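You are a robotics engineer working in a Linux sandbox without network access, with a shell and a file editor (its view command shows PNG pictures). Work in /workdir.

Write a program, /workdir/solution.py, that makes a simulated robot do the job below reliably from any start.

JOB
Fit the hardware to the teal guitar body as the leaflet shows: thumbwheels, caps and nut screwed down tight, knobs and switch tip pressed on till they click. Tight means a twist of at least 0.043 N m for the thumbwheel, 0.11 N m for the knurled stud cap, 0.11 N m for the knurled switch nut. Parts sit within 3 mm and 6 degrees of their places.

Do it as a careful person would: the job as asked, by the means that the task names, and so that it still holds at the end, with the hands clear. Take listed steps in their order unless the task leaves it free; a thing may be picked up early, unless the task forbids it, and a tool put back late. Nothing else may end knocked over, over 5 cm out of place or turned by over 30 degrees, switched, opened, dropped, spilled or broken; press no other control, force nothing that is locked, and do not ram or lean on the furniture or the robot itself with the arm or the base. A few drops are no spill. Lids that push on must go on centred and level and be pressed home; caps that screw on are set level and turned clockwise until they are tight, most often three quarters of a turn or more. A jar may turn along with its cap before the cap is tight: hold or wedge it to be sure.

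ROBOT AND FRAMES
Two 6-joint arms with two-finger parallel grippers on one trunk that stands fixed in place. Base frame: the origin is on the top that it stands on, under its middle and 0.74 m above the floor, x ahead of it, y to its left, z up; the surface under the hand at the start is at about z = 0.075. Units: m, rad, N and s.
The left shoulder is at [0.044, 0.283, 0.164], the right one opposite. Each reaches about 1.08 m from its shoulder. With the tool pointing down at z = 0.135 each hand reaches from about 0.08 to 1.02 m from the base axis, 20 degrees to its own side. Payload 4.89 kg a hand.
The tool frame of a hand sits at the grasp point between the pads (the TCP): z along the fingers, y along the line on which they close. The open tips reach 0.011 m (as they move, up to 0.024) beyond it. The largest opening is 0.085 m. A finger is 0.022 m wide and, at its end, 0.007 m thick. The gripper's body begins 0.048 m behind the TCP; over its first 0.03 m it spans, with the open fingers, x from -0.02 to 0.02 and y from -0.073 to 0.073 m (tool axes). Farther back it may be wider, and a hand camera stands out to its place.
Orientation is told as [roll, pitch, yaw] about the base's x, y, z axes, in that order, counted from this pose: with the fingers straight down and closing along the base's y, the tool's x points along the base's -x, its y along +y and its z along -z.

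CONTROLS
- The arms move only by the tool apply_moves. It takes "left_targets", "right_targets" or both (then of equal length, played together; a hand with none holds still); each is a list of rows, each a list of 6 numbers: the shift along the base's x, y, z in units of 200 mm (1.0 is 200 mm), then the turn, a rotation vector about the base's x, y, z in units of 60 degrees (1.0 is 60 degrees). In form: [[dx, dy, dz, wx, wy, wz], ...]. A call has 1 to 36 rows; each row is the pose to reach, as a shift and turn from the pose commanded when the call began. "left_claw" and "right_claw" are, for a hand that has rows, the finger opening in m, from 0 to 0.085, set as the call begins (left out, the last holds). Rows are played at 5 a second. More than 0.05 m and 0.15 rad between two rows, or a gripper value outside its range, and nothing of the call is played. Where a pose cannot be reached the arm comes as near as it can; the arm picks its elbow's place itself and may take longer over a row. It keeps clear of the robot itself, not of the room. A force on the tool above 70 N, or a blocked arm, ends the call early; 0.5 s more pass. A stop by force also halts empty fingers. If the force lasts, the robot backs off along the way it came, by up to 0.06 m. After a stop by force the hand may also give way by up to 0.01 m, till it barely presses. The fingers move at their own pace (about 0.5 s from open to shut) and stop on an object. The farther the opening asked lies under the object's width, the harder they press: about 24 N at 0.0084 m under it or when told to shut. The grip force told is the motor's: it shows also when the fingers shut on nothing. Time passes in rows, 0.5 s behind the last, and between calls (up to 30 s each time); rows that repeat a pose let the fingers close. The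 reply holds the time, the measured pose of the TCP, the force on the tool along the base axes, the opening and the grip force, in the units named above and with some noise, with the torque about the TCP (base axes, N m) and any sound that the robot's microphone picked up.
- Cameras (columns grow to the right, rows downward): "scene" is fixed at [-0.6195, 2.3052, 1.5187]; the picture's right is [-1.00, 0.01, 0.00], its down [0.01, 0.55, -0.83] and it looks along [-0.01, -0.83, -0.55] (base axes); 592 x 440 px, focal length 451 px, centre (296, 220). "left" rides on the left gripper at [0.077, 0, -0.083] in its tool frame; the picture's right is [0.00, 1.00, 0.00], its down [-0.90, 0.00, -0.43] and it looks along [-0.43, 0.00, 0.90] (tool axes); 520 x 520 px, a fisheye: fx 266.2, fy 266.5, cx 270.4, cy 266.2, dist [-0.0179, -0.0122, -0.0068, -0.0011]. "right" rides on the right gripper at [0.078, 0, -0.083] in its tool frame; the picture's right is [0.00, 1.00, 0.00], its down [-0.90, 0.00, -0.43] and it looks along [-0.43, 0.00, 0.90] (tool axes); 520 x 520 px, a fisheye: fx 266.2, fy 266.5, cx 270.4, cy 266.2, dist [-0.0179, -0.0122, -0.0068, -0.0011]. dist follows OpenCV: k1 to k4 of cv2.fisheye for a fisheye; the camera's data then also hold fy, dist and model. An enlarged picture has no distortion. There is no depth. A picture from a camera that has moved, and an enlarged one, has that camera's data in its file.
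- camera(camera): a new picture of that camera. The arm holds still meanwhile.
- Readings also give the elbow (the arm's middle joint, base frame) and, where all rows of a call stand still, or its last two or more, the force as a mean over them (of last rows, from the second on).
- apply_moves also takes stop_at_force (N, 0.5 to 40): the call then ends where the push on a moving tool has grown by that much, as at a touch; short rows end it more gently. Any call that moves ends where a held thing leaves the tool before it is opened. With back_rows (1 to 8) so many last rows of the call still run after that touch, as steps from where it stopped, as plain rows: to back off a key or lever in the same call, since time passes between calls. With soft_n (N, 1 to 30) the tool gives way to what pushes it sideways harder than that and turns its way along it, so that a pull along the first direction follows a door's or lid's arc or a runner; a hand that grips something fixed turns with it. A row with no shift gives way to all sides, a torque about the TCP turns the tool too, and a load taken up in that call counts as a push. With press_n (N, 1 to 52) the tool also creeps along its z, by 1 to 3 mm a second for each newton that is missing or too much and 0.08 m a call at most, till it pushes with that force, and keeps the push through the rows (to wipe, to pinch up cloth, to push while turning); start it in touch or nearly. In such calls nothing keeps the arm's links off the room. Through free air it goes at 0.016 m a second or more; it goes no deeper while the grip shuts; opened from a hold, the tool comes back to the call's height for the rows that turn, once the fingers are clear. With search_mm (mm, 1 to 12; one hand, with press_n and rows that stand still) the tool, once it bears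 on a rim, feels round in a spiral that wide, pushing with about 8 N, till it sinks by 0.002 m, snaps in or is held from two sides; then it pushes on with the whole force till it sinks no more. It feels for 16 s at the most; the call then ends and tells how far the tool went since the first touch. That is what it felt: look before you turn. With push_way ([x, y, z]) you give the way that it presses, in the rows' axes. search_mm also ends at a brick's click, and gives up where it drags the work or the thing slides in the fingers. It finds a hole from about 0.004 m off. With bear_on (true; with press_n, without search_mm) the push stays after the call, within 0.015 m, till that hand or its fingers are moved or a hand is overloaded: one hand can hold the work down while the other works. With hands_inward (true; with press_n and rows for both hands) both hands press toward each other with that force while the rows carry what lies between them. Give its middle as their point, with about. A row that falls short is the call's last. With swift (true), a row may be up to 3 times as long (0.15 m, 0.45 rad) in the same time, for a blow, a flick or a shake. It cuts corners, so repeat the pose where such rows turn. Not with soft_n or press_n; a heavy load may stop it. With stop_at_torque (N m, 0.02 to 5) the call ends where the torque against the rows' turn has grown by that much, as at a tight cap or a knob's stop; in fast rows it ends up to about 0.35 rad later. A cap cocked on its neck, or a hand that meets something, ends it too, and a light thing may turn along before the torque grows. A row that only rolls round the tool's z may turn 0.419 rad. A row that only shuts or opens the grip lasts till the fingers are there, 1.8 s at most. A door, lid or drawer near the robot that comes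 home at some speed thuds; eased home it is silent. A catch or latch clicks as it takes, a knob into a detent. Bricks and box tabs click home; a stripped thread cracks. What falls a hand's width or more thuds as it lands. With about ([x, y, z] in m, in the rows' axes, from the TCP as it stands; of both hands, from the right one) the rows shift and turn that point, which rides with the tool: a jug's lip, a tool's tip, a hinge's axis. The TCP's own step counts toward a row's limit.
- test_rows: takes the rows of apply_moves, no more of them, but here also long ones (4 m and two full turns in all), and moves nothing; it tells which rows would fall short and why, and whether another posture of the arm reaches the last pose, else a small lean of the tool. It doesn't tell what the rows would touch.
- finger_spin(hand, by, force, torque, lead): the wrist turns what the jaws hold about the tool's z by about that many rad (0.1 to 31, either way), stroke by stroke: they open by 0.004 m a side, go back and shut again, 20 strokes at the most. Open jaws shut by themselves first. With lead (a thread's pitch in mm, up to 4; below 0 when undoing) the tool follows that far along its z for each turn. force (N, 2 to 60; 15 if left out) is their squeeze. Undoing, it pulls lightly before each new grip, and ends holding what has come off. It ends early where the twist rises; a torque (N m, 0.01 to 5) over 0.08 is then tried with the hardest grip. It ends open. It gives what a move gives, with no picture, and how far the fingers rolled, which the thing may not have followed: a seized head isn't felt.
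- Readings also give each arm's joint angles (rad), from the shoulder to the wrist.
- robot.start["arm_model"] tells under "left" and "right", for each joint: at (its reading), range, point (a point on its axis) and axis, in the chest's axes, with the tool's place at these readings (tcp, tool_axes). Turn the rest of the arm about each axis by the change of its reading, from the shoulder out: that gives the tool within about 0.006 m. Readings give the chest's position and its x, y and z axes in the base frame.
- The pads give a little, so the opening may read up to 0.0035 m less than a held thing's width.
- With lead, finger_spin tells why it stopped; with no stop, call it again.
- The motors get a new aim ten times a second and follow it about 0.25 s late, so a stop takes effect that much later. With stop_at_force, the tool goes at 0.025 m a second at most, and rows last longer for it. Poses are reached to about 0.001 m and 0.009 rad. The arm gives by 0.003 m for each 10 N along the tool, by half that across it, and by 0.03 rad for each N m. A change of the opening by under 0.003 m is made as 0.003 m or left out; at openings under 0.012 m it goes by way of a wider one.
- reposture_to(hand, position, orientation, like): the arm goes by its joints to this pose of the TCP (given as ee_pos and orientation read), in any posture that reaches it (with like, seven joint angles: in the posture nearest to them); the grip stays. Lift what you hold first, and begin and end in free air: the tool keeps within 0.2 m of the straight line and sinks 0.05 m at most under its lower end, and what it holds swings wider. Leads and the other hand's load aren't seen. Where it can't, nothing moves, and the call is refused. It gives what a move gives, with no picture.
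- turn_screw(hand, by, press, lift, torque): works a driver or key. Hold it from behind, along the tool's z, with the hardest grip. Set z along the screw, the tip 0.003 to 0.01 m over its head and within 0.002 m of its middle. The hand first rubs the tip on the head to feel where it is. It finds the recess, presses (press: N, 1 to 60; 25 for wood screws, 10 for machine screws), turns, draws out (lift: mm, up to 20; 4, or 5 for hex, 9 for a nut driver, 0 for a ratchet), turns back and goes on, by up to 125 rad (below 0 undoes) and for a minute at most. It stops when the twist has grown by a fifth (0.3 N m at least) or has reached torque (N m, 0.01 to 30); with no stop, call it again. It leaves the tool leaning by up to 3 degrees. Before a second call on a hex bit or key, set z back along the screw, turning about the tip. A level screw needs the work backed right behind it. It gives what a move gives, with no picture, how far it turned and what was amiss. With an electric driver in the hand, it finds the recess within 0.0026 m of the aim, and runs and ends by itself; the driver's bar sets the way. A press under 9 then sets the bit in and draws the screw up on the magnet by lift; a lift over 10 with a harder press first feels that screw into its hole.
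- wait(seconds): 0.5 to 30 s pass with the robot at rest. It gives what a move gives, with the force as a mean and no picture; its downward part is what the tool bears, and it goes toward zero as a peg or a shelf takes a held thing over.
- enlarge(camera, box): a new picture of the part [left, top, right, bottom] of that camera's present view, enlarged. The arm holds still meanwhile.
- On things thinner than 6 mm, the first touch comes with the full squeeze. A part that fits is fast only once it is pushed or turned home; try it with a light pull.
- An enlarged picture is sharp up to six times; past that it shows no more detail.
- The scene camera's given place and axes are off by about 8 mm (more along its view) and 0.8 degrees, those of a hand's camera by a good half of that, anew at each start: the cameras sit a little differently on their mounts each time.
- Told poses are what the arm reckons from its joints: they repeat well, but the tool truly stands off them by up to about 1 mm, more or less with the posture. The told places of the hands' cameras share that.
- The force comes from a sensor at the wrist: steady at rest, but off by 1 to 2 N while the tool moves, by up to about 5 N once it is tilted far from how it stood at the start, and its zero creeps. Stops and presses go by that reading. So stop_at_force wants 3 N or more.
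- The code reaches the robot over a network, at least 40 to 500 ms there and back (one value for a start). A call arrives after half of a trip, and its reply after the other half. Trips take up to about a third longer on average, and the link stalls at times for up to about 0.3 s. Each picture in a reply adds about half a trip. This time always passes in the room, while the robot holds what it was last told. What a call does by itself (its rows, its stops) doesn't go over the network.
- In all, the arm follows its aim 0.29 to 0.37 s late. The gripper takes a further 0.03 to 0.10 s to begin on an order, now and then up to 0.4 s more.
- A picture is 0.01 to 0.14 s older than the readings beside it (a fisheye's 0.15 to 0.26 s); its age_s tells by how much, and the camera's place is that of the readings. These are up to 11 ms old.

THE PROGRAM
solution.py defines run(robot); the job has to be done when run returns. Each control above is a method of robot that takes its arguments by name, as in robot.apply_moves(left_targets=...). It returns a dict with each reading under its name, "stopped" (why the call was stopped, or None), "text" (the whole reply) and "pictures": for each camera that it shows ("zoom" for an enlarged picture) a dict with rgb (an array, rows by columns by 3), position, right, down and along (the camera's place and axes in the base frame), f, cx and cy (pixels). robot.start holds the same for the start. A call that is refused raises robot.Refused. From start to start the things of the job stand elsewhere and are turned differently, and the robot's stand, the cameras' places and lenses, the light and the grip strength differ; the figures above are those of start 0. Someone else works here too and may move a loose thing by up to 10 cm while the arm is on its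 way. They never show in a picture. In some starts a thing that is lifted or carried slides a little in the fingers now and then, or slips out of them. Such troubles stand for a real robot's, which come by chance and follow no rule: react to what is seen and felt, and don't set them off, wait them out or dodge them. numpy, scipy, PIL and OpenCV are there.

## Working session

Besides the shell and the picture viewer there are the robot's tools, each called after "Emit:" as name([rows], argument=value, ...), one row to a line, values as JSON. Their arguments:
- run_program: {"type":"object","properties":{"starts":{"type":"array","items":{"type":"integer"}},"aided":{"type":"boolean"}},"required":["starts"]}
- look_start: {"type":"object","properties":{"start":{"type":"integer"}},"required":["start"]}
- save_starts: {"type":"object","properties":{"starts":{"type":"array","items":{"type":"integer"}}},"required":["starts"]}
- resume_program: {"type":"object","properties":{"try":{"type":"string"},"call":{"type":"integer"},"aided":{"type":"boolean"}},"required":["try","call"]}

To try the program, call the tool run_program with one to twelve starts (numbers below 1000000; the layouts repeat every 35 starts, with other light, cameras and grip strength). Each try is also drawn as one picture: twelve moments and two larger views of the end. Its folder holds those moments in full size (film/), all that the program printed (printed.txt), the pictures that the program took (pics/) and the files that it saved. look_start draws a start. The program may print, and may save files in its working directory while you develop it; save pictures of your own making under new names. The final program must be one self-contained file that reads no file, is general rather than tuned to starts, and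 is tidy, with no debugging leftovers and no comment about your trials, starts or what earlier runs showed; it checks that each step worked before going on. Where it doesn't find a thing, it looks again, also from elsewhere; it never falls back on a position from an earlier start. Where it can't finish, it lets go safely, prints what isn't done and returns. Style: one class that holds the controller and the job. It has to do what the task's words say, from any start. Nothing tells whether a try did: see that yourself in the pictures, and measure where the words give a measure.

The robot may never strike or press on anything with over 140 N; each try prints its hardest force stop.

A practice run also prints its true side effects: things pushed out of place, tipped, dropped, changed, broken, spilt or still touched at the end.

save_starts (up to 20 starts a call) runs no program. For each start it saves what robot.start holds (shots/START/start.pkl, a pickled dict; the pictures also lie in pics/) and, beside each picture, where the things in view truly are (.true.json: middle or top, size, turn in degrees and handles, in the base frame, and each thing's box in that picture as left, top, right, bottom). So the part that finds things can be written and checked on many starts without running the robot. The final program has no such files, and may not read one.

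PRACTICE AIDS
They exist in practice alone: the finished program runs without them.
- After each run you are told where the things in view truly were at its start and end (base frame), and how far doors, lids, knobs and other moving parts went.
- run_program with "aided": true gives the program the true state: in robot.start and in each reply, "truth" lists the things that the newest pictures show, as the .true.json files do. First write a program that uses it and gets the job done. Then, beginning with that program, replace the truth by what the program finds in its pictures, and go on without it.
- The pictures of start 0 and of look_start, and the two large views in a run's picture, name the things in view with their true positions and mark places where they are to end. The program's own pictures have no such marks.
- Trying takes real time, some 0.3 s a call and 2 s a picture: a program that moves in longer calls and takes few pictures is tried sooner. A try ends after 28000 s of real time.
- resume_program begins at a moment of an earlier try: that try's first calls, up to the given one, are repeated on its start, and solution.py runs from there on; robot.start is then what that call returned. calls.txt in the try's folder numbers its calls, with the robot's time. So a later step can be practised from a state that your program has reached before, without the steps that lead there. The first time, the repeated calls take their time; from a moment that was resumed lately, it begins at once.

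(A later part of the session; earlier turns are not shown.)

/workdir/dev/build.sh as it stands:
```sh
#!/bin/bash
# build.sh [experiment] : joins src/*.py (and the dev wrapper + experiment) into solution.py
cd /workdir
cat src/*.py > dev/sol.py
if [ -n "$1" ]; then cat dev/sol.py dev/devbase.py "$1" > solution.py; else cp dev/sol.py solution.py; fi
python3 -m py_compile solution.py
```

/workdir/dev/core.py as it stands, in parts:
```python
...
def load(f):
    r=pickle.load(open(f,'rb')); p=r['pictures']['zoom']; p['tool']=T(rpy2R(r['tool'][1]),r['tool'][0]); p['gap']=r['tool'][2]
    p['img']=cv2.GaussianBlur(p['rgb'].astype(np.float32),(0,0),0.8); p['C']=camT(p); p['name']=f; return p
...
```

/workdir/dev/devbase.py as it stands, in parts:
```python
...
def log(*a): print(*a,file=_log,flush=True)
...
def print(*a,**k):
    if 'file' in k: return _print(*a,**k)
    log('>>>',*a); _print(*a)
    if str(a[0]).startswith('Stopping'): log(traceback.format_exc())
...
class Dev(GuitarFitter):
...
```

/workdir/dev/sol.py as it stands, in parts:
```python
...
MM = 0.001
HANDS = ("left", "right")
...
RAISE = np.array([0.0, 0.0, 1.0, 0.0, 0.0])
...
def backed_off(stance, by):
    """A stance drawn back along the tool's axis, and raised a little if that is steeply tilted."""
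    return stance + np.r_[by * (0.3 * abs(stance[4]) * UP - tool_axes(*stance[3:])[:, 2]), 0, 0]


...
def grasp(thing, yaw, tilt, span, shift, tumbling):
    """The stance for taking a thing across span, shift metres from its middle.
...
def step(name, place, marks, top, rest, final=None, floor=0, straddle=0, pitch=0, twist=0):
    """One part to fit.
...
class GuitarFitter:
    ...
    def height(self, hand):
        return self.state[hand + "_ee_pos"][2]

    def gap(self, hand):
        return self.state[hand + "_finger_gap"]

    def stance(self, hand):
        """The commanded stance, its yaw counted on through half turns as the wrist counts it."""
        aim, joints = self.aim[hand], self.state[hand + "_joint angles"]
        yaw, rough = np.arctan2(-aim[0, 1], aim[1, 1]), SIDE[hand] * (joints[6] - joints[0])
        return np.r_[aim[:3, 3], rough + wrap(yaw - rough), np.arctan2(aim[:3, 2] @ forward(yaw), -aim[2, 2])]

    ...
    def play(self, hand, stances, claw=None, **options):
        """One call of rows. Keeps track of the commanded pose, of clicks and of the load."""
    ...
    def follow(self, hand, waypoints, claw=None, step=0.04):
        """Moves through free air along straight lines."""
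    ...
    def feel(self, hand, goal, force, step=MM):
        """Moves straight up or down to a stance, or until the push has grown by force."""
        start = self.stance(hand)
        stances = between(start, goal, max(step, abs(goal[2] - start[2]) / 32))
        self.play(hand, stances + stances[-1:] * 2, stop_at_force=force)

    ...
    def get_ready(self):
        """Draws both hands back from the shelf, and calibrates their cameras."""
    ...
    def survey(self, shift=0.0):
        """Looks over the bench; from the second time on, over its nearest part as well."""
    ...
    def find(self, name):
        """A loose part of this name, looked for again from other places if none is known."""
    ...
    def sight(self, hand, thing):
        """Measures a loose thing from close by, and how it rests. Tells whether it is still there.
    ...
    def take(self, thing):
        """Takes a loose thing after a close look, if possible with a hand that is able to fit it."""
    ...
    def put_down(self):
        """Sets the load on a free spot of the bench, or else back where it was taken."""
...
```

Emit:
run_program(starts=[25,60,3,16], aided=true)

```text
start 25: the program ran to its end; ended at 802 s after 517 calls; force stops 9, the hardest at 70 N; side effects: none; picture: runs/037_start25/film.png
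truly, at the start (base frame, m): black pickup middle [0.518, 0.437, 0.013], turned -112.0 degrees; pickup ring middle [0.228, 0.335, 0.004], turned 156.0 degrees; silver pickup middle [0.388, 0.295, 0.013], turned -41.0 degrees; pickup ring middle [0.36, 0.395, 0.004], turned 110.0 degrees; saddle bridge middle [0.184, 0.109, 0.007], turned 175.0 degrees; tailpiece middle [0.108, 0.225, 0.008], turned 130.0 degrees; round switch plate middle [0.358, -0.3, 0.018], turned -74.0 degrees; thumbwheel middle [0.416, -0.283, 0.02], turned -74.0 degrees; knurled stud cap middle [0.224, -0.312, 0.006], turned 111.0 degrees; thumbwheel middle [0.432, -0.341, 0.02], turned -74.0 degrees; knurled stud cap middle [0.215, -0.064, 0.006], turned 32.0 degrees; knurled switch nut middle [0.375, -0.357, 0.02], turned -74.0 degrees; gold control knob middle [0.516, -0.381, 0.008], turned 26.0 degrees; gold control knob middle [0.285, -0.332, 0.008], turned -164.0 degrees; black control knob middle [0.28, -0.261, 0.008], turned 18.0 degrees; guard rail middle [0.539, -0.51, 0.074], turned 0.0 degrees
truly, at the end (base frame, m): black pickup middle [0.518, 0.437, 0.013], turned -112.0 degrees; pickup ring middle [0.228, 0.335, 0.004], turned 156.0 degrees; silver pickup middle [0.388, 0.295, 0.013], turned -41.0 degrees; pickup ring middle [0.36, 0.395, 0.004], turned 110.0 degrees; saddle bridge middle [0.184, 0.109, 0.007], turned 175.0 degrees; tailpiece middle [0.108, 0.225, 0.008], turned 130.0 degrees; round switch plate middle [0.489, -0.105, 0.043], turned -113.0 degrees; thumbwheel middle [0.416, -0.283, 0.02], turned -74.0 degrees; knurled stud cap middle [0.224, -0.312, 0.006], turned 111.0 degrees; thumbwheel middle [0.432, -0.341, 0.02], turned -74.0 degrees; knurled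 stud cap middle [0.215, -0.064, 0.006], turned 32.0 degrees; knurled switch nut middle [0.375, -0.357, 0.02], turned -74.0 degrees; switch tip middle [0.121, -0.176, 0.005], turned -123.0 degrees; gold control knob middle [0.516, -0.381, 0.008], turned 26.0 degrees; gold control knob middle [0.285, -0.332, 0.008], turned -164.0 degrees; black control knob middle [0.28, -0.261, 0.008], turned 18.0 degrees
Trying again: the right arm did not get where it was sent.
Trying again: the right arm did not get where it was sent.
Trying again: the fingers did not get round the switch plate.
Trying again: the fingers did not get round the switch plate.
Trying again: the fingers did not get round the switch plate.
Trying again: the right arm did not get where it was sent.
Trying again: the right arm did not get where it was sent.
Trying again: the right arm did not get where it was sent.
Trying again: the right arm did not get where it was sent.
Trying again: the right arm did not get where it was sent.
Trying again: the right arm did not get where it was sent.
Trying again: the right arm did not get where it was sent.
Trying again: the fingers did not get round the switch plate.
Trying again: the fingers did not get round the switch plate.
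Trying again: the right arm did not get where it was sent.
Trying again: the switch plate slipped out of the fingers.

start 60: the program ran to its end; ended at 1089 s after 685 calls; force stops 7, the hardest at 70 N; side effects: none; picture: runs/037_start60/film.png
truly, at the start (base frame, m): black pickup middle [0.518, 0.437, 0.013], turned -112.0 degrees; pickup ring middle [0.228, 0.335, 0.004], turned 156.0 degrees; silver pickup middle [0.388, 0.295, 0.013], turned -41.0 degrees; pickup ring middle [0.36, 0.395, 0.004], turned 110.0 degrees; saddle bridge middle [0.184, 0.109, 0.007], turned 175.0 degrees; round switch plate middle [0.358, -0.3, 0.018], turned -74.0 degrees; thumbwheel middle [0.416, -0.283, 0.02], turned -74.0 degrees; knurled stud cap middle [0.224, -0.312, 0.006], turned 111.0 degrees; thumbwheel middle [0.432, -0.341, 0.02], turned -74.0 degrees; knurled stud cap middle [0.215, -0.064, 0.006], turned 32.0 degrees; knurled switch nut middle [0.375, -0.357, 0.02], turned -74.0 degrees; switch tip middle [0.121, -0.176, 0.005], turned -123.0 degrees; gold control knob middle [0.516, -0.381, 0.008], turned 26.0 degrees; gold control knob middle [0.285, -0.332, 0.008], turned -164.0 degrees; black control knob middle [0.28, -0.261, 0.008], turned 18.0 degrees; guitar body leaflet middle [0.678, 0.0, 0.208], turned -92.0 degrees
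truly, at the end (base frame, m): black pickup middle [0.518, 0.437, 0.013], turned -112.0 degrees; pickup ring middle [0.228, 0.335, 0.004], turned 156.0 degrees; silver pickup middle [0.388, 0.295, 0.013], turned -41.0 degrees; pickup ring middle [0.36, 0.395, 0.004], turned 110.0 degrees; saddle bridge middle [0.184, 0.109, 0.007], turned 175.0 degrees; round switch plate middle [0.185, -0.127, 0.001], turned -47.0 degrees; thumbwheel middle [0.416, -0.283, 0.02], turned -74.0 degrees; knurled stud cap middle [0.224, -0.312, 0.006], turned 111.0 degrees; thumbwheel middle [0.432, -0.341, 0.02], turned -74.0 degrees; knurled stud cap middle [0.215, -0.064, 0.006], turned 32.0 degrees; knurled switch nut middle [0.375, -0.357, 0.02], turned -74.0 degrees; switch tip middle [0.121, -0.176, 0.005], turned -123.0 degrees; gold control knob middle [0.516, -0.381, 0.008], turned 26.0 degrees; gold control knob middle [0.285, -0.332, 0.008], turned -164.0 degrees; black control knob middle [0.28, -0.261, 0.008], turned 18.0 degrees; black control knob middle [0.083, -0.245, 0.008], turned 85.0 degrees
Trying again: the switch plate is not where it was seen.
Trying again: the switch plate slipped out of the fingers.
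Trying again: the right arm did not get where it was sent.
Trying again: the right arm did not get where it was sent.
Trying again: the fingers did not get round the switch plate.
Trying again: the right arm did not get where it was sent.
Trying again: the right arm did not get where it was sent.
Trying again: the fingers did not get round the switch plate.
Trying again: the right arm did not get where it was sent.
Trying again: the right arm did not get where it was sent.
Trying again: the fingers did not get round the switch plate.
Trying again: the right arm did not get where it was sent.
Trying again: the right arm did not get where it was sent.
Trying again: the fingers did not get round the switch plate.
Trying again: the fingers did not get round the switch plate.
Trying again: the right arm did not get where it was sent.

start 3: the program ran to its end; ended at 1668 s after 818 calls; force stops 5, the hardest at 70 N; side effects: none; picture: runs/037_start3/film.png
truly, at the start (base frame, m): black pickup middle [0.448, 0.465, 0.013], turned 72.0 degrees; pickup ring middle [0.211, 0.307, 0.004], turned -157.0 degrees; silver pickup middle [0.591, 0.331, 0.013], turned 172.0 degrees; pickup ring middle [0.462, 0.343, 0.004], turned -120.0 degrees; saddle bridge middle [0.2, 0.467, 0.007], turned 144.0 degrees; tailpiece middle [0.329, 0.345, 0.008], turned 101.0 degrees; round switch plate middle [0.466, -0.282, 0.018], turned -74.0 degrees; thumbwheel middle [0.524, -0.265, 0.02], turned -74.0 degrees; knurled stud cap middle [0.337, -0.303, 0.006], turned 91.0 degrees; thumbwheel middle [0.541, -0.323, 0.02], turned -74.0 degrees; knurled stud cap middle [0.363, -0.194, 0.006], turned -171.0 degrees; knurled switch nut middle [0.483, -0.34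, 0.02], turned -74.0 degrees; switch tip middle [0.219, -0.169, 0.005], turned -86.0 degrees; gold control knob middle [0.32, -0.209, 0.008], turned 172.0 degrees; gold control knob middle [0.388, -0.318, 0.008], turned 140.0 degrees; black control knob middle [0.379, -0.267, 0.008], turned -153.0 degrees
truly, at the end (base frame, m): black pickup middle [0.448, 0.465, 0.013], turned 72.0 degrees; pickup ring middle [0.211, 0.307, 0.004], turned -157.0 degrees; silver pickup middle [0.591, 0.331, 0.013], turned 172.0 degrees; pickup ring middle [0.462, 0.343, 0.004], turned -120.0 degrees; saddle bridge middle [0.2, 0.467, 0.007], turned 144.0 degrees; tailpiece middle [0.329, 0.345, 0.008], turned 101.0 degrees; round switch plate middle [0.47, -0.227, 0.001], turned -57.0 degrees; thumbwheel middle [0.524, -0.265, 0.02], turned -74.0 degrees; knurled stud cap middle [0.337, -0.303, 0.006], turned 91.0 degrees; thumbwheel middle [0.541, -0.323, 0.02], turned -74.0 degrees; knurled stud cap middle [0.363, -0.194, 0.006], turned -171.0 degrees; knurled switch nut middle [0.483, -0.34, 0.02], turned -74.0 degrees; switch tip middle [0.219, -0.169, 0.005], turned -86.0 degrees; gold control knob middle [0.32, -0.209, 0.008], turned 172.0 degrees; gold control knob middle [0.388, -0.318, 0.008], turned 140.0 degrees; black control knob middle [0.379, -0.267, 0.008], turned -153.0 degrees
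Trying again: the right arm did not get where it was sent.
Trying again: the right arm did not get where it was sent.
Trying again: the fingers did not get round the switch plate.
Trying again: the fingers did not get round the switch plate.
Trying again: the right arm did not get where it was sent.
Trying again: the right arm did not get where it was sent.
Trying again: the fingers did not get round the switch plate.
Trying again: the fingers did not get round the switch plate.
Trying again: the right arm did not get where it was sent.
Trying again: the fingers did not get round the switch plate.
Trying again: the fingers did not get round the switch plate.
Trying again: the fingers did not get round the switch plate.
Trying again: the right arm did not get where it was sent.
Trying again: the right arm did not get where it was sent.
Trying again: the fingers did not get round the switch plate.
Trying again: the fingers did not get round the switch plate.

start 16: the program ran to its end; ended at 767 s after 439 calls; force stops 0; side effects: none; picture: runs/037_start16/film.png
truly, at the start (base frame, m): black pickup middle [0.237, 0.655, 0.013], turned -117.0 degrees; pickup ring middle [0.183, 0.491, 0.004], turned 86.0 degrees; silver pickup middle [0.554, 0.579, 0.013], turned -71.0 degrees; pickup ring middle [0.45, 0.697, 0.004], turned -74.0 degrees; saddle bridge middle [0.202, 0.357, 0.007], turned 111.0 degrees; tailpiece middle [0.404, 0.565, 0.008], turned 16.0 degrees; round switch plate middle [0.519, -0.023, 0.018], turned -92.0 degrees; thumbwheel middle [0.579, -0.025, 0.02], turned -92.0 degrees; knurled stud cap middle [0.17, 0.051, 0.006], turned 16.0 degrees; thumbwheel middle [0.577, -0.085, 0.02], turned -92.0 degrees; knurled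 stud cap middle [0.397, -0.09, 0.006], turned 72.0 degrees; knurled switch nut middle [0.517, -0.083, 0.02], turned -92.0 degrees; switch tip middle [0.39, -0.035, 0.005], turned -106.0 degrees; gold control knob middle [0.583, -0.155, 0.008], turned 104.0 degrees; gold control knob middle [0.401, 0.005, 0.008], turned 22.0 degrees; black control knob middle [0.467, -0.17, 0.008], turned -2.0 degrees
truly, at the end (base frame, m): black pickup middle [0.237, 0.655, 0.013], turned -117.0 degrees; pickup ring middle [0.183, 0.491, 0.004], turned 86.0 degrees; silver pickup middle [0.554, 0.579, 0.013], turned -71.0 degrees; pickup ring middle [0.45, 0.697, 0.004], turned -74.0 degrees; saddle bridge middle [0.202, 0.357, 0.007], turned 111.0 degrees; tailpiece middle [0.404, 0.565, 0.008], turned 16.0 degrees; round switch plate middle [0.532, 0.111, 0.043], turned 70.0 degrees; thumbwheel middle [0.579, -0.025, 0.02], turned -92.0 degrees; knurled stud cap middle [0.17, 0.051, 0.006], turned 16.0 degrees; thumbwheel middle [0.577, -0.085, 0.02], turned -92.0 degrees; knurled stud cap middle [0.397, -0.09, 0.006], turned 72.0 degrees; knurled switch nut middle [0.517, -0.083, 0.02], turned -92.0 degrees; switch tip middle [0.39, -0.035, 0.005], turned -106.0 degrees; gold control knob middle [0.583, -0.155, 0.008], turned 104.0 degrees; gold control knob middle [0.401, 0.005, 0.008], turned 22.0 degrees; black control knob middle [0.467, -0.17, 0.008], turned -2.0 degrees
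Trying again: the fingers did not get round the switch plate.
Trying again: the fingers did not get round the switch plate.
Trying again: the fingers did not get round the switch plate.
```

```bash
cd /workdir; for s in 25 3; do echo == $s; grep -v "^stock\|^body\|peer\|; .*; \|^cal" runs/037_start$s/log.txt | head -44 | cut -c1-250; done
```

```text
== 25
  go right [ 358.4 -299.5   37.4] y0.00 t0.00 gap 46 room 12.9 tests 1 cpu 0.9 
  sight v17 switch plate upright True [ 358.3 -299.8   17.4] r[0. 0. 0.] d [-0.2 -0.3] q ['1.00']
    {'stop_at_force': 5} goal [ 358.3 -299.8   37.4] c71 t88 [ 358.  -299.8   37.5] [0.0, -0.002, 0.0] F [-0.2, 0.5, 0.2] Tz 0.01 gap 46.1 g0 | 
     shut goal [ 358.3 -299.8   37.4] c72 t90 [ 358.  -299.8   37.6] [0.0, -0.002, 0.0] F [0.2, 0.4, 0.0] Tz 0.01 gap 32.8 g24 | 
  held v18 [-0.3  0.  20.2] d [ 0.  0. -0.] r[-0.  0. -0.] q1.00
    {'stop_at_force': 14} goal [ 358.3 -299.8   53.4] c74 t92 [ 358.  -299.6   53.6] [0.0, -0.002, 0.0] F [0.1, 0.2, -0.3] Tz 0.0 gap 32.8 g24 | 
  held v19 [-0.3 -0.  20.2] d [ 0.  0. -0.] r[-0.  0. -0.] q1.00
TOOK 0 True [-0.3  0.  20.2]
  put_down
  go right [ 204.7 -179.1   23.5] y0.52 t-0.00 gap 41 room 30.0 tests 1 cpu 1.3 
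    {'stop_at_force': 3.5} goal [ 204.7 -179.1   21.5] c81 t105 [ 204.5 -178.9   23.5] [0.0, 0.0, 0.525] F [0.4, 0.0, -0.1] Tz 0.01 gap 32.8 g23 | stopped in row 19 (right hand): force
  go right [ 205.  -178.9   23.5] y0.52 t0.00 gap 46 room 30.0 tests 1 cpu 0.9 
  sight v20 switch plate upright True [ 205.  -178.7    0. ] r[  0.   0. -60.] d [-0.   0.2] q ['1.00']
    {'stop_at_force': 5} goal [ 205.  -178.7   22. ] c90 t118 [ 205.2 -178.6   21.9] [0.0, 0.0, 0.525] F [0.6, 0.4, 0.5] Tz 0.01 gap 46.1 g0 | 
     shut goal [ 205.  -178.7   22. ] c91 t119 [ 205.9 -178.3   26. ] [0.003, 0.0, 0.527] F [0.5, 0.3, -0.7] Tz 0.01 gap 0.0 g18 | stops so far: 1, the hardest at 70 N stopped in row 2 (right hand): the force on the tool passed its limit at 70 N (the
TROUBLE 1 the right arm did not get where it was sent
  go right [ 205.  -178.7   23.5] y0.21 t0.00 gap 46 room 30.0 tests 1 cpu 0.9 
  sight v21 switch plate upright False [ 205.  -178.7    0. ] r[  0.   0. -60.] d [0. 0.] q ['0.21']
TROUBLE 2 the switch plate is not where it was seen
  go right [ 199.9 -166.5   23.5] y0.63 t0.00 gap 46 room 30.0 tests 1 cpu 0.9 
  sight v24 switch plate upright True [ 200.9 -166.     0. ] r[ 0.  0. -0.] d [1.1 0.5] q ['1.00']
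    {'stop_at_force': 5} goal [ 200.9 -166.    22. ] c111 t151 [ 200.3 -166.    22.2] [0.001, 0.0, 0.627] F [0.4, 0.3, 0.2] Tz 0.01 gap 45.5 g0 | stops so far: 1, the hardest at 70 N
     shut goal [ 200.9 -166.    22. ] c112 t152 [ 200.6 -165.4   26.4] [0.003, 0.002, 0.627] F [0.7, 0.1, -0.3] Tz 0.01 gap 0.0 g14 | stops so far: 2, the hardest at 70 N stopped in row 1 (right hand): the force on the tool passed its limit at 70 N (
TROUBLE 3 the right arm did not get where it was sent
     goal [ 200.9 -166.   100. ] c114 t154 [ 201.  -165.2   73. ] [0.003, -0.005, 0.626] F [0.4, 0.4, -1.2] Tz 0.0 gap 0.0 g18 | stops so far: 2, the hardest at 70 N stopped in row 2 (right hand): the held thing left the tool; the commanded pose is n
TROUBLE 4 the right arm did not get where it was sent
== STEP 10 switch plate call 114 t154
  go right [ 200.9 -166.    23.5] y0.63 t0.00 gap 46 room 30.0 tests 1 cpu 0.8 
  sight v25 switch plate upright True [ 192.2 -162.2    0. ] r[ 0.  0. -0.] d [-8.8  3.9] q ['1.00']
  go right [ 192.2 -162.2   23.5] y0.63 t0.00 gap 46 room 30.0 tests 1 cpu 0.8 
  sight v26 switch plate upright True [ 192.2 -162.     0. ] r[ 0.  0. -0.] d [0.  0.2] q ['1.00']
    {'stop_at_force': 5} goal [ 192.2 -162.    22. ] c125 t167 [ 191.9 -162.3   22.2] [0.003, -0.003, 0.626] F [-0.1, -0.1, 0.0] Tz 0.01 gap 46.1 g0 | stops so far: 2, the hardest at 70 N
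     shut goal [ 192.2 -162.    22. ] c126 t168 [ 192.5 -161.4   26.4] [0.002, -0.002, 0.627] F [0.1, 0.1, 0.0] Tz -0.01 gap 0.0 g17 | stops so far: 3, the hardest at 70 N stopped in row 1 (right hand): the force on the tool passed its limit at 70 N 
>>> Trying again: the right arm did not get where it was sent.
     goal [ 192.2 -162.    83.5] c128 t169 [ 192.1 -162.7   77.2] [0.003, -0.007, 0.627] F [0.4, 0.6, -0.3] Tz 0.0 gap 0.0 g17 | stops so far: 3, the hardest at 70 N stopped in row 2 (right hand): the held thing left the tool; the commanded pose is n
>>> Trying again: the right arm did not get where it was sent.
  go right [ 192.2 -162.    23.5] y0.63 t0.00 gap 46 room 30.0 tests 1 cpu 0.7 
  sight v27 switch plate upright True [ 190.1 -160.9    0. ] r[ 0.  0. -0.] d [-2.   1.1] q ['1.00']
    {'stop_at_force': 5} goal [ 190.1 -160.9   22. ] c135 t178 [ 190.2 -161.1   21.9] [0.001, 0.0, 0.627] F [0.3, 0.6, -0.5] Tz 0.01 gap 45.5 g0 | stops so far: 3, the hardest at 70 N
     shut goal [ 190.1 -160.9   22. ] c136 t180 [ 190.3 -160.2   25.8] [0.0, -0.004, 0.626] F [-0.1, -1.0, 12.1] Tz 0.0 gap 0.0 g14 | stops so far: 3, the hardest at 70 N
>>> Trying again: the fingers did not get round the switch plate.
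  go right [ 187.8 -156.3   23.5] y1.57 t0.00 gap 46 room 25.8 tests 1 cpu 0.9 
  sight v31 switch plate upright True [ 188.3 -155.6    0. ] r[ 0.  0. -0.] d [0.4 0.7] q ['1.00']
    {'stop_at_force': 5} goal [ 188.3 -155.6   22. ] c158 t222 [ 188.3 -155.6   21.9] [-0.005, 0.0, 1.567] F [0.6, 0.8, 0.2] Tz 0.01 gap 46.4 g0 | stops so far: 3, the hardest at 70 N
== 3
  go right [ 466.  -283.    37.4] y0.00 t0.00 gap 46 room 12.9 tests 1 cpu 1.0 
  sight v17 switch plate upright True [ 466.1 -282.7   17.4] r[0. 0. 0.] d [0.1 0.3] q ['1.00']
    {'stop_at_force': 5} goal [ 466.1 -282.7   37.4] c71 t123 [ 466.  -282.6   37.9] [-0.004, 0.002, 0.0] F [-0.1, 0.1, 0.5] Tz 0.04 gap 45.6 g0 | 
     shut goal [ 466.1 -282.7   37.4] c72 t125 [ 466.  -282.5   38. ] [-0.002, 0.0, 0.0] F [-0.2, 0.4, 0.7] Tz 0.03 gap 32.9 g34 | 
  held v18 [-0.5  0.  20.6] d [-0.2  0.4 -0. ] r[-0. -0.  0.] q1.00
    {'stop_at_force': 14} goal [ 466.1 -282.7   53.4] c74 t128 [ 466.3 -282.8   53.8] [-0.002, 0.0, 0.0] F [-0.1, -0.1, 0.2] Tz 0.02 gap 32.9 g34 | 
  held v19 [-0.5 -0.  20.6] d [ 0.  0. -0.] r[-0. -0.  0.] q1.00
TOOK 0 True [-0.5  0.  20.6]
  put_down
  go right [ 429.5 -203.8   23.5] y0.00 t0.00 gap 41 room 13.4 tests 1 cpu 1.2 
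    {'stop_at_force': 3.5} goal [ 429.5 -203.8   21.5] c81 t144 [ 429.8 -203.7   23.3] [-0.002, 0.0, 0.0] F [-0.1, 0.5, 1.4] Tz 0.02 gap 32.9 g34 | stopped in row 19 (right hand): force
  go right [ 430.  -203.8   23.5] y0.63 t0.00 gap 46 room 20.4 tests 1 cpu 0.9 
  sight v20 switch plate upright True [ 430.5 -204.6    0. ] r[  0.   0. -90.] d [ 0.5 -0.8] q ['1.00']
    {'stop_at_force': 5} goal [ 430.5 -204.6   22. ] c90 t161 [ 430.9 -204.9   22.1] [0.0, 0.0, 0.627] F [1.2, 0.2, 0.2] Tz 0.02 gap 46.0 g0 | 
     shut goal [ 430.5 -204.6   22. ] c91 t163 [ 431.  -204.8   25.6] [-0.003, -0.002, 0.627] F [-2.5, -0.3, 10.1] Tz 0.02 gap 0.0 g24 | 
TROUBLE 1 the fingers did not get round the switch plate
  go right [ 439.1 -213.1   23.5] y0.31 t0.00 gap 46 room 13.8 tests 1 cpu 0.8 
  sight v23 switch plate upright True [ 439.1 -212.9    0. ] r[ 0.  0. -0.] d [-0.   0.2] q ['1.00']
    {'stop_at_force': 5} goal [ 439.1 -212.9   22. ] c109 t202 [ 439.3 -212.8   21.9] [-0.002, 0.002, 0.312] F [0.1, 0.4, 0.8] Tz 0.04 gap 46.4 g0 | 
     shut goal [ 439.1 -212.9   22. ] c110 t204 [ 439.4 -212.6   25.5] [-0.002, 0.0, 0.314] F [-3.1, -1.1, 12.0] Tz 0.01 gap 0.0 g24 | 
TROUBLE 2 the fingers did not get round the switch plate
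  go right [ 442.4 -219.3   23.5] y1.26 t0.00 gap 46 room 11.0 tests 1 cpu 1.0 
  sight v36 switch plate upright True [ 442.8 -218.8    0. ] r[0. 0. 0.] d [0.4 0.5] q ['1.00']
    {'stop_at_force': 5} goal [ 442.8 -218.8   22. ] c174 t335 [ 443.4 -218.7   22. ] [-0.002, 0.005, 1.257] F [-0.7, 0.5, 0.6] Tz 0.03 gap 46.4 g0 | 
     shut goal [ 442.8 -218.8   22. ] c175 t338 [ 443.  -218.3   25.7] [-0.002, 0.002, 1.258] F [-2.4, -0.1, 10.8] Tz 0.01 gap 0.0 g24 | 
TROUBLE 3 the fingers did not get round the switch plate
  go right [ 430.6 -214.1   23.5] y0.31 t0.00 gap 46 room 16.7 tests 1 cpu 0.9 
  sight v63 switch plate upright True [ 430.5 -214.     0. ] r[ 0.  0. -0.] d [-0.1  0.1] q ['1.00']
    {'stop_at_force': 5} goal [ 430.5 -214.    22. ] c301 t597 [ 431.1 -213.8   21.8] [-0.005, 0.0, 0.316] F [-0.9, -0.5, 0.9] Tz 0.03 gap 46.0 g0 | 
     shut goal [ 430.5 -214.    22. ] c302 t598 [ 430.6 -213.    26.1] [0.0, 0.0, 0.318] F [-0.4, 0.9, 0.6] Tz 0.0 gap 0.8 g4 | stops so far: 1, the hardest at 70 N stopped in row 1 (right hand): the force on the tool passed its limit at 70 N (the re
TROUBLE 4 the right arm did not get where it was sent
== STEP 10 switch plate call 302 t598
     goal [ 430.5 -214.    83.5] c304 t601 [ 430.1 -214.5   80.4] [-0.004, -0.002, 0.317] F [-1.3, 0.1, -0.7] Tz 0.0 gap 0.0 g21 | stops so far: 1, the hardest at 70 N stopped in row 3 (right hand): the held thing left the tool; the commanded pose is
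>>> Trying again: the right arm did not get where it was sent.
  go right [ 430.5 -214.    23.5] y-0.00 t0.00 gap 46 room 14.9 tests 1 cpu 0.9 
  sight v64 switch plate upright True [ 430.8 -213.3    0. ] r[ 0.  0. -0.] d [0.3 0.7] q ['1.00']
    {'stop_at_force': 5} goal [ 430.8 -213.3   22. ] c311 t613 [ 430.1 -213.7   21.8] [-0.002, -0.003, 0.005] F [-0.4, 0.4, 1.1] Tz 0.02 gap 45.6 g0 | stops so far: 1, the hardest at 70 N stopped in row 10 (right hand): force
     shut goal [ 430.8 -213.3   21.8] c312 t614 [ 430.3 -213.3   25.8] [-0.002, -0.003, 0.005] F [-0.6, 0.7, -0.2] Tz 0.01 gap 0.0 g26 | stops so far: 2, the hardest at 70 N stopped in row 1 (right hand): the force on the tool passed its limit at 70 
>>> Trying again: the right arm did not get where it was sent.
  go right [ 430.8 -213.3   23.5] y0.31 t0.00 gap 46 room 17.5 tests 1 cpu 0.9 
  sight v65 switch plate upright True [ 430.8 -220.5    0. ] r[ 0.  0. -0.] d [ 0.  -7.2] q ['1.00']
  go right [ 430.8 -220.5   23.5] y-0.00 t0.00 gap 46 room 8.6 tests 1 cpu 1.0 
  sight v66 switch plate upright True [ 430.9 -220.3    0. ] r[ 0.  0. -0.] d [0.  0.2] q ['1.00']
    {'stop_at_force': 5} goal [ 430.9 -220.3   22. ] c323 t633 [ 431.2 -220.2   22.6] [0.001, -0.005, 0.0] F [-0.6, 0.5, 0.3] Tz 0.04 gap 46.0 g0 | stops so far: 2, the hardest at 70 N
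```

```bash
cd /workdir && python3 - <<'E'
import re
for s in (25,60,3,16):
    print('==',s); go=fe=None
    for l in open(f'runs/037_start{s}/log.txt'):
        if l.startswith('  go '): go=l.split(']')[1][:24]
        if "'stop_at_force': 5}" in l: fe=l
        if ' shut goal' in l:
            z=lambda x:re.search(r'c\d+ t\d+ \[([^\]]*)\]',x)[1].split()[2]
            F=lambda x:re.search(r'F \[([^\]]*)\]',x)[1].split()[2]
            print(go,'| goal',re.search(r'goal \[([^\]]*)\]',fe)[1].split()[2],'z',z(fe),'F',F(fe),'-> z',z(l),'F',F(l),re.search(r'gap \S+ g\S+',l)[0],'STOP' if 'passed its limit' in l else '')
E
sed -n 135,200p src/10_geometry.py
```

```text
== 25
 y0.00 t0.00 gap 46 room | goal 37.4 z 37.5 F 0.2 -> z 37.6 F 0.0 gap 32.8 g24 
 y0.52 t0.00 gap 46 room | goal 22. z 21.9 F 0.5 -> z 26. F -0.7 gap 0.0 g18 STOP
 y0.63 t0.00 gap 46 room | goal 22. z 22.2 F 0.2 -> z 26.4 F -0.3 gap 0.0 g14 STOP
 y0.63 t0.00 gap 46 room | goal 22. z 22.2 F 0.0 -> z 26.4 F 0.0 gap 0.0 g17 STOP
 y0.63 t0.00 gap 46 room | goal 22. z 21.9 F -0.5 -> z 25.8 F 12.1 gap 0.0 g14 
 y1.57 t0.00 gap 46 room | goal 22. z 21.9 F 0.2 -> z 26.2 F 11.2 gap 0.0 g14 
 y0.94 t0.15 gap 46 room | goal 23.4 z 23.6 F 0.9 -> z 25.5 F 9.7 gap 0.0 g13 
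 y0.31 t0.00 gap 46 room | goal 22. z 21.8 F -0.1 -> z 26.3 F 1.4 gap 0.0 g16 STOP
 y1.26 t0.00 gap 46 room | goal 22. z 22.6 F -0.1 -> z 26. F 0.2 gap 0.0 g14 STOP
 y1.57 t0.00 gap 46 room | goal 22. z 22.5 F 0.3 -> z 25.7 F 2.6 gap 0.0 g14 STOP
 y0.31 t0.00 gap 46 room | goal 22. z 21.8 F -0.2 -> z 26.7 F 1.7 gap 0.0 g17 STOP
 y0.31 t0.00 gap 46 room | goal 22. z 22.1 F 0.3 -> z 26.1 F 1.1 gap 0.0 g14 STOP
 y0.63 t0.00 gap 46 room | goal 22. z 21.9 F -0.2 -> z 25.6 F 13.1 gap 0.0 g14 
 y0.31 t0.00 gap 46 room | goal 22. z 22.3 F -0.1 -> z 25.8 F 11.3 gap 0.0 g14 
 y-0.00 t0.00 gap 46 roo | goal 22. z 22.7 F 0.2 -> z 25.9 F -0.3 gap 0.0 g16 STOP
 y0.63 t0.15 gap 46 room | goal 23.4 z 23.9 F 0.1 -> z 25. F 3.1 gap 32.8 g24 
== 60
 y0.00 t0.00 gap 46 room | goal 37.4 z 37. F 0.0 -> z 37.1 F 0.0 gap 32.7 g32 
 y0.52 t0.00 gap 46 room | goal 22. z 21.6 F 0.8 -> z 25.8 F 15.0 gap 0.0 g22 
 y0.31 t0.00 gap 46 room | goal 22. z 22.1 F 0.5 -> z 25.9 F 0.7 gap 0.0 g22 STOP
 y0.63 t0.00 gap 46 room | goal 22. z 22. F 0.3 -> z 25.8 F 12.2 gap 0.0 g22 
 y0.31 t0.00 gap 46 room | goal 22. z 22. F 1.1 -> z 25.8 F 1.8 gap 0.0 g22 
 y0.63 t0.00 gap 46 room | goal 22. z 21.8 F 1.6 -> z 23.3 F 6.8 gap 33.3 g32 
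 y0.63 t0.00 gap 46 room | goal 22. z 22.5 F -0.2 -> z 26. F 0.6 gap 0.0 g22 STOP
 y0.94 t0.00 gap 46 room | goal 22. z 21.8 F 0.7 -> z 25.9 F 12.6 gap 0.0 g22 
 y1.57 t0.00 gap 46 room | goal 22. z 21.9 F 0.4 -> z 26.1 F 1.1 gap 0.0 g22 STOP
 y0.63 t0.00 gap 46 room | goal 22. z 21.6 F 0.9 -> z 25.7 F 11.6 gap 0.0 g22 STOP
 y0.31 t0.00 gap 46 room | goal 22. z 21.7 F 1.5 -> z 25.9 F 12.7 gap 0.0 g22 
 y0.63 t0.00 gap 46 room | goal 22. z 22.2 F 1.0 -> z 25.8 F 2.4 gap 0.0 g22 STOP
 y0.63 t0.00 gap 46 room | goal 22. z 21.8 F 0.9 -> z 25.6 F 11.8 gap 0.0 g23 
 y1.26 t0.00 gap 46 room | goal 22. z 21.9 F 0.8 -> z 25.9 F 0.7 gap 0.0 g23 STOP
 y0.94 t0.00 gap 46 room | goal 22. z 22.1 F 0.9 -> z 26. F 14.1 gap 0.0 g22 
 y0.31 t0.00 gap 46 room | goal 22. z 21.7 F 0.4 -> z 25.8 F 12.0 gap 0.0 g23 
 y0.63 t0.00 gap 46 room | goal 22. z 22. F 0.3 -> z 26.3 F -0.2 gap 6.0 g0 STOP
== 3
 y0.00 t0.00 gap 46 room | goal 37.4 z 37.9 F 0.5 -> z 38. F 0.7 gap 32.9 g34 
 y0.63 t0.00 gap 46 room | goal 22. z 22.1 F 0.2 -> z 25.6 F 10.1 gap 0.0 g24 
 y0.31 t0.00 gap 46 room | goal 22. z 21.9 F 0.8 -> z 25.5 F 12.0 gap 0.0 g24 
 y1.26 t0.00 gap 46 room | goal 22. z 22. F 0.6 -> z 25.7 F 10.8 gap 0.0 g24 
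 y0.31 t0.00 gap 46 room | goal 22. z 21.8 F 0.9 -> z 26.1 F 0.6 gap 0.8 g4 STOP
 y-0.00 t0.00 gap 46 roo | goal 22. z 21.8 F 1.1 -> z 25.8 F -0.2 gap 0.0 g26 STOP
 y-0.00 t0.00 gap 46 roo | goal 22. z 22.6 F 0.3 -> z 25.6 F 11.7 gap 0.0 g24 
 y-0.63 t0.00 gap 46 roo | goal 22. z 22.4 F 0.2 -> z 25.5 F 11.3 gap 0.0 g24 
 y0.31 t0.00 gap 46 room | goal 22. z 22.3 F -0.6 -> z 26.3 F 4.9 gap 14.4 g0 STOP
 y0.31 t0.00 gap 46 room | goal 22. z 22. F -0.2 -> z 25.8 F 10.3 gap 0.0 g24 
 y-0.94 t0.15 gap 46 roo | goal 23.4 z 23.1 F 0.4 -> z 26.7 F 9.4 gap 0.0 g24 
 y-0.94 t0.00 gap 46 roo | goal 22. z 21.8 F 0.1 -> z 26. F -0.5 gap 0.0 g27 STOP
 y-0.94 t0.30 gap 46 roo | goal 24.2 z 24.1 F 0.2 -> z 26.5 F 6.9 gap 0.0 g21 
 y1.88 t0.00 gap 46 room | goal 22. z 22.1 F 0.0 -> z 25.6 F 10.2 gap 0.0 g24 
 y1.88 t0.00 gap 46 room | goal 22. z 22.4 F 0.0 -> z 25.5 F 10.0 gap 0.0 g24 
 y1.88 t0.00 gap 46 room | goal 22. z 21.7 F 0.5 -> z 25.6 F 0.6 gap 0.0 g24 STOP
 y-1.26 t0.00 gap 41 roo | goal 22. z 24. F -0.2 -> z 25.5 F 4.8 gap 0.0 g24 
 y-1.26 t0.00 gap 46 roo | goal 22. z 23.9 F -0.4 -> z 25.8 F 5.0 gap 0.0 g24 
== 16
 y0.63 t0.00 gap 46 room | goal 37.4 z 37.5 F 0.1 -> z 37.6 F 0.4 gap 33.5 g40 
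 y0.63 t0.00 gap 46 room | goal 22. z 22.4 F -0.2 -> z 25.8 F 10.6 gap 0.0 g30 
 y0.94 t0.00 gap 46 room | goal 22. z 21.9 F 0.1 -> z 25.7 F 11.0 gap 0.0 g30 
 y0.00 t0.00 gap 46 room | goal 22. z 22.1 F -0.1 -> z 25.9 F 11.4 gap 0.0 g30 
 y0.31 t0.00 gap 46 room | goal 22. z 22.4 F -0.1 -> z 23.4 F 4.6 gap 33.2 g40 
 y0.63 t0.00 gap 46 room | goal 22. z 21.6 F 0.1 -> z 25.7 F 9.5 gap 0.0 g30 
 y0.94 t0.00 gap 46 room | goal 22. z 22.1 F 0.4 -> z 25.9 F 10.1 gap 0.0 g30 
 y0.94 t0.00 gap 46 room | goal 22. z 22.2 F 0.2 -> z 23.9 F 5.1 gap 0.0 g30 
 y1.88 t0.00 gap 46 room | goal 22. z 21.9 F 0.4 -> z 23.6 F 3.5 gap 32.7 g39 
        room[near] = np.minimum(room[near], distance - radii[near])
    return room.min(axis=-1)


def tip_reach(gap):
    """How far the finger tips stand beyond the TCP at this opening."""
    return float(np.interp(gap, [0, 0.018, 0.03, 0.04, 0.05, 0.06, 0.072, 0.0852],
                           [0.0243, 0.0242, 0.0234, 0.0224, 0.0209, 0.0188, 0.0155, 0.0108]))


def gripper_blocks(gap):
    """Blocks that enclose the pads, fingers, knuckles, links and palm: their corners in the tool frame."""
    half, tip = gap / 2 / MM, tip_reach(gap) / MM
    spans = [(11, half, half + 7, tip - 38, tip), (8, half + 6, half + 13, tip - 30, tip - 16),
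             (10, half, half + 20, tip - 44, tip - 30), (15, half, half + 31, tip - 58, tip - 43),
             (20, 10, half / 2 + 46, tip - 78, tip - 58), (20, 0, 70, -95, tip - 78), (38, 0, 38, -95, -78)]
    return [box((-wide, wide), (side * inner, side * outer), (root, end)) * MM
            for wide, inner, outer, root, end in spans for side in (-1, 1)]


@lru_cache
def gripper_points(gap):
    """Points along the edges of the gripper's blocks, its camera and the box opposite, in the tool frame."""
    points = []
    for block in gripper_blocks(gap) + [box(xs, (-25, 25), (-120, -76)) * MM for xs in ((40, 106), (-57, -32))]:
        low, high = block.min(axis=0), block.max(axis=0)
        grid = box(*(np.linspace(a, b, int((b - a) / 0.014) + 2) for a, b in zip(low, high)))
        points.append(grid[((grid == low) | (grid == high)).sum(axis=1) >= 2])
    return np.vstack(points)


# ------------------------------------------------------------------------------- edge models
# An edge model is an array with one row for each sample: its place and direction. Lengths are given
# in mm. A model that depends on the point of view is a function of the eye's place in its frame.

def line(start, end, count):
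    start, end = np.array(start, float) * MM, np.array(end, float) * MM
    share = (np.arange(count)[:, None] + 0.5) / count
    along = (end - start) / np.linalg.norm(end - start)
    return np.hstack([start + share * (end - start), np.tile(along, (count, 1))])


def arc(x, y, z, radius, count, first=0.0, last=2 * np.pi):
    angle = first + (np.arange(count) + 0.5) / count * (last - first)
    c, s, zero = np.cos(angle), np.sin(angle), np.zeros(count)
    places = np.column_stack([x + radius * c, y + radius * s, z + zero]) * MM
    return np.column_stack([places, -s, c, zero])


def polygon(corners, z, spacing, trim=0.0):
    edges = []
    for a, b in zip(np.array(corners, float), np.roll(corners, -1, axis=0)):
        length = np.linalg.norm(b - a)
        cut = (b - a) * trim / length
        edges.append(line((*(a + cut), z), (*(b - cut), z), max(2, round(length / spacing))))
    return np.vstack(edges)


def rectangle(x, y, z, width, length, spacing, trim=1.5):
    corners = [(x + a * width / 2, y + b * length / 2) for a, b in ((-1, -1), (1, -1), (1, 1), (-1, 1))]
    return polygon(corners, z, spacing, trim)


def flanks(radius, low, high, eye, count):
    """The two outlines of an upright cylinder."""
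    sides = np.arctan2(eye[1], eye[0]) + np.array([-0.5, 0.5]) * np.pi
```

```bash
cd /workdir/dev; cat > e_plate.py <<'E'
def run(robot):
    g=Dev(robot); g.get_ready(); g.survey(); step=g.steps[10]; g.able=HANDS
    try:
        g.take(g.find(step.name)); h=g.load.hand; g.put_down(); t=g.loose[-1]; t0=g.state['time']; w=34
        V=[(0,[w+1.5,w-2,0]),(1,[w+1.5,w-2,0]),(1,[w-2,0]),(.5,[w+2.5,w-1,w-4,0])]
        for k in range(16):
            if g.state['time']>t0+260: break
            depth,stages=V[k%4]; yaw=g.stance(h)[3]
            g.follow(h,[backed_off(grasp(t,yaw,0,.034,0,False),.06)],.041)
            if not g.sight(h,t): log('LOSTSIGHT'); break
            low=grasp(t,yaw,0,.034,0,False); g.feel(h,low+RAISE*.008,30,.04) if 0 else g.follow(h,[low+RAISE*.008]); g.feel(h,low-RAISE*depth*MM,5,2*MM)
            o=['z%.1f'%(g.height(h)*1000)]
            for s in stages:
                g.play(h,[g.stance(h)]*2,s*MM); o.append('| %.1f->%.1f g%.0f z%.1f F%.0f%s'%(s,g.gap(h)*1000,g.state[h+'_grasp_force'],g.height(h)*1000,g.state[h+'_wrist_force'][2],'STOP'*bool(g.state['stopped'])))
                if g.gap(h)<.03: break
            if g.gap(h)>.03:
                g.play(h,[low+RAISE*.012]*2); o.append('lifted %.1f'%(g.gap(h)*1000)); g.play(h,[low]*2)
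            g.play(h,[g.stance(h)]*2,.041); log('RES',k%4,*o)
    except Exception: log(traceback.format_exc())
E
cd .. && dev/build.sh dev/e_plate.py
```

```text
(no output)
```

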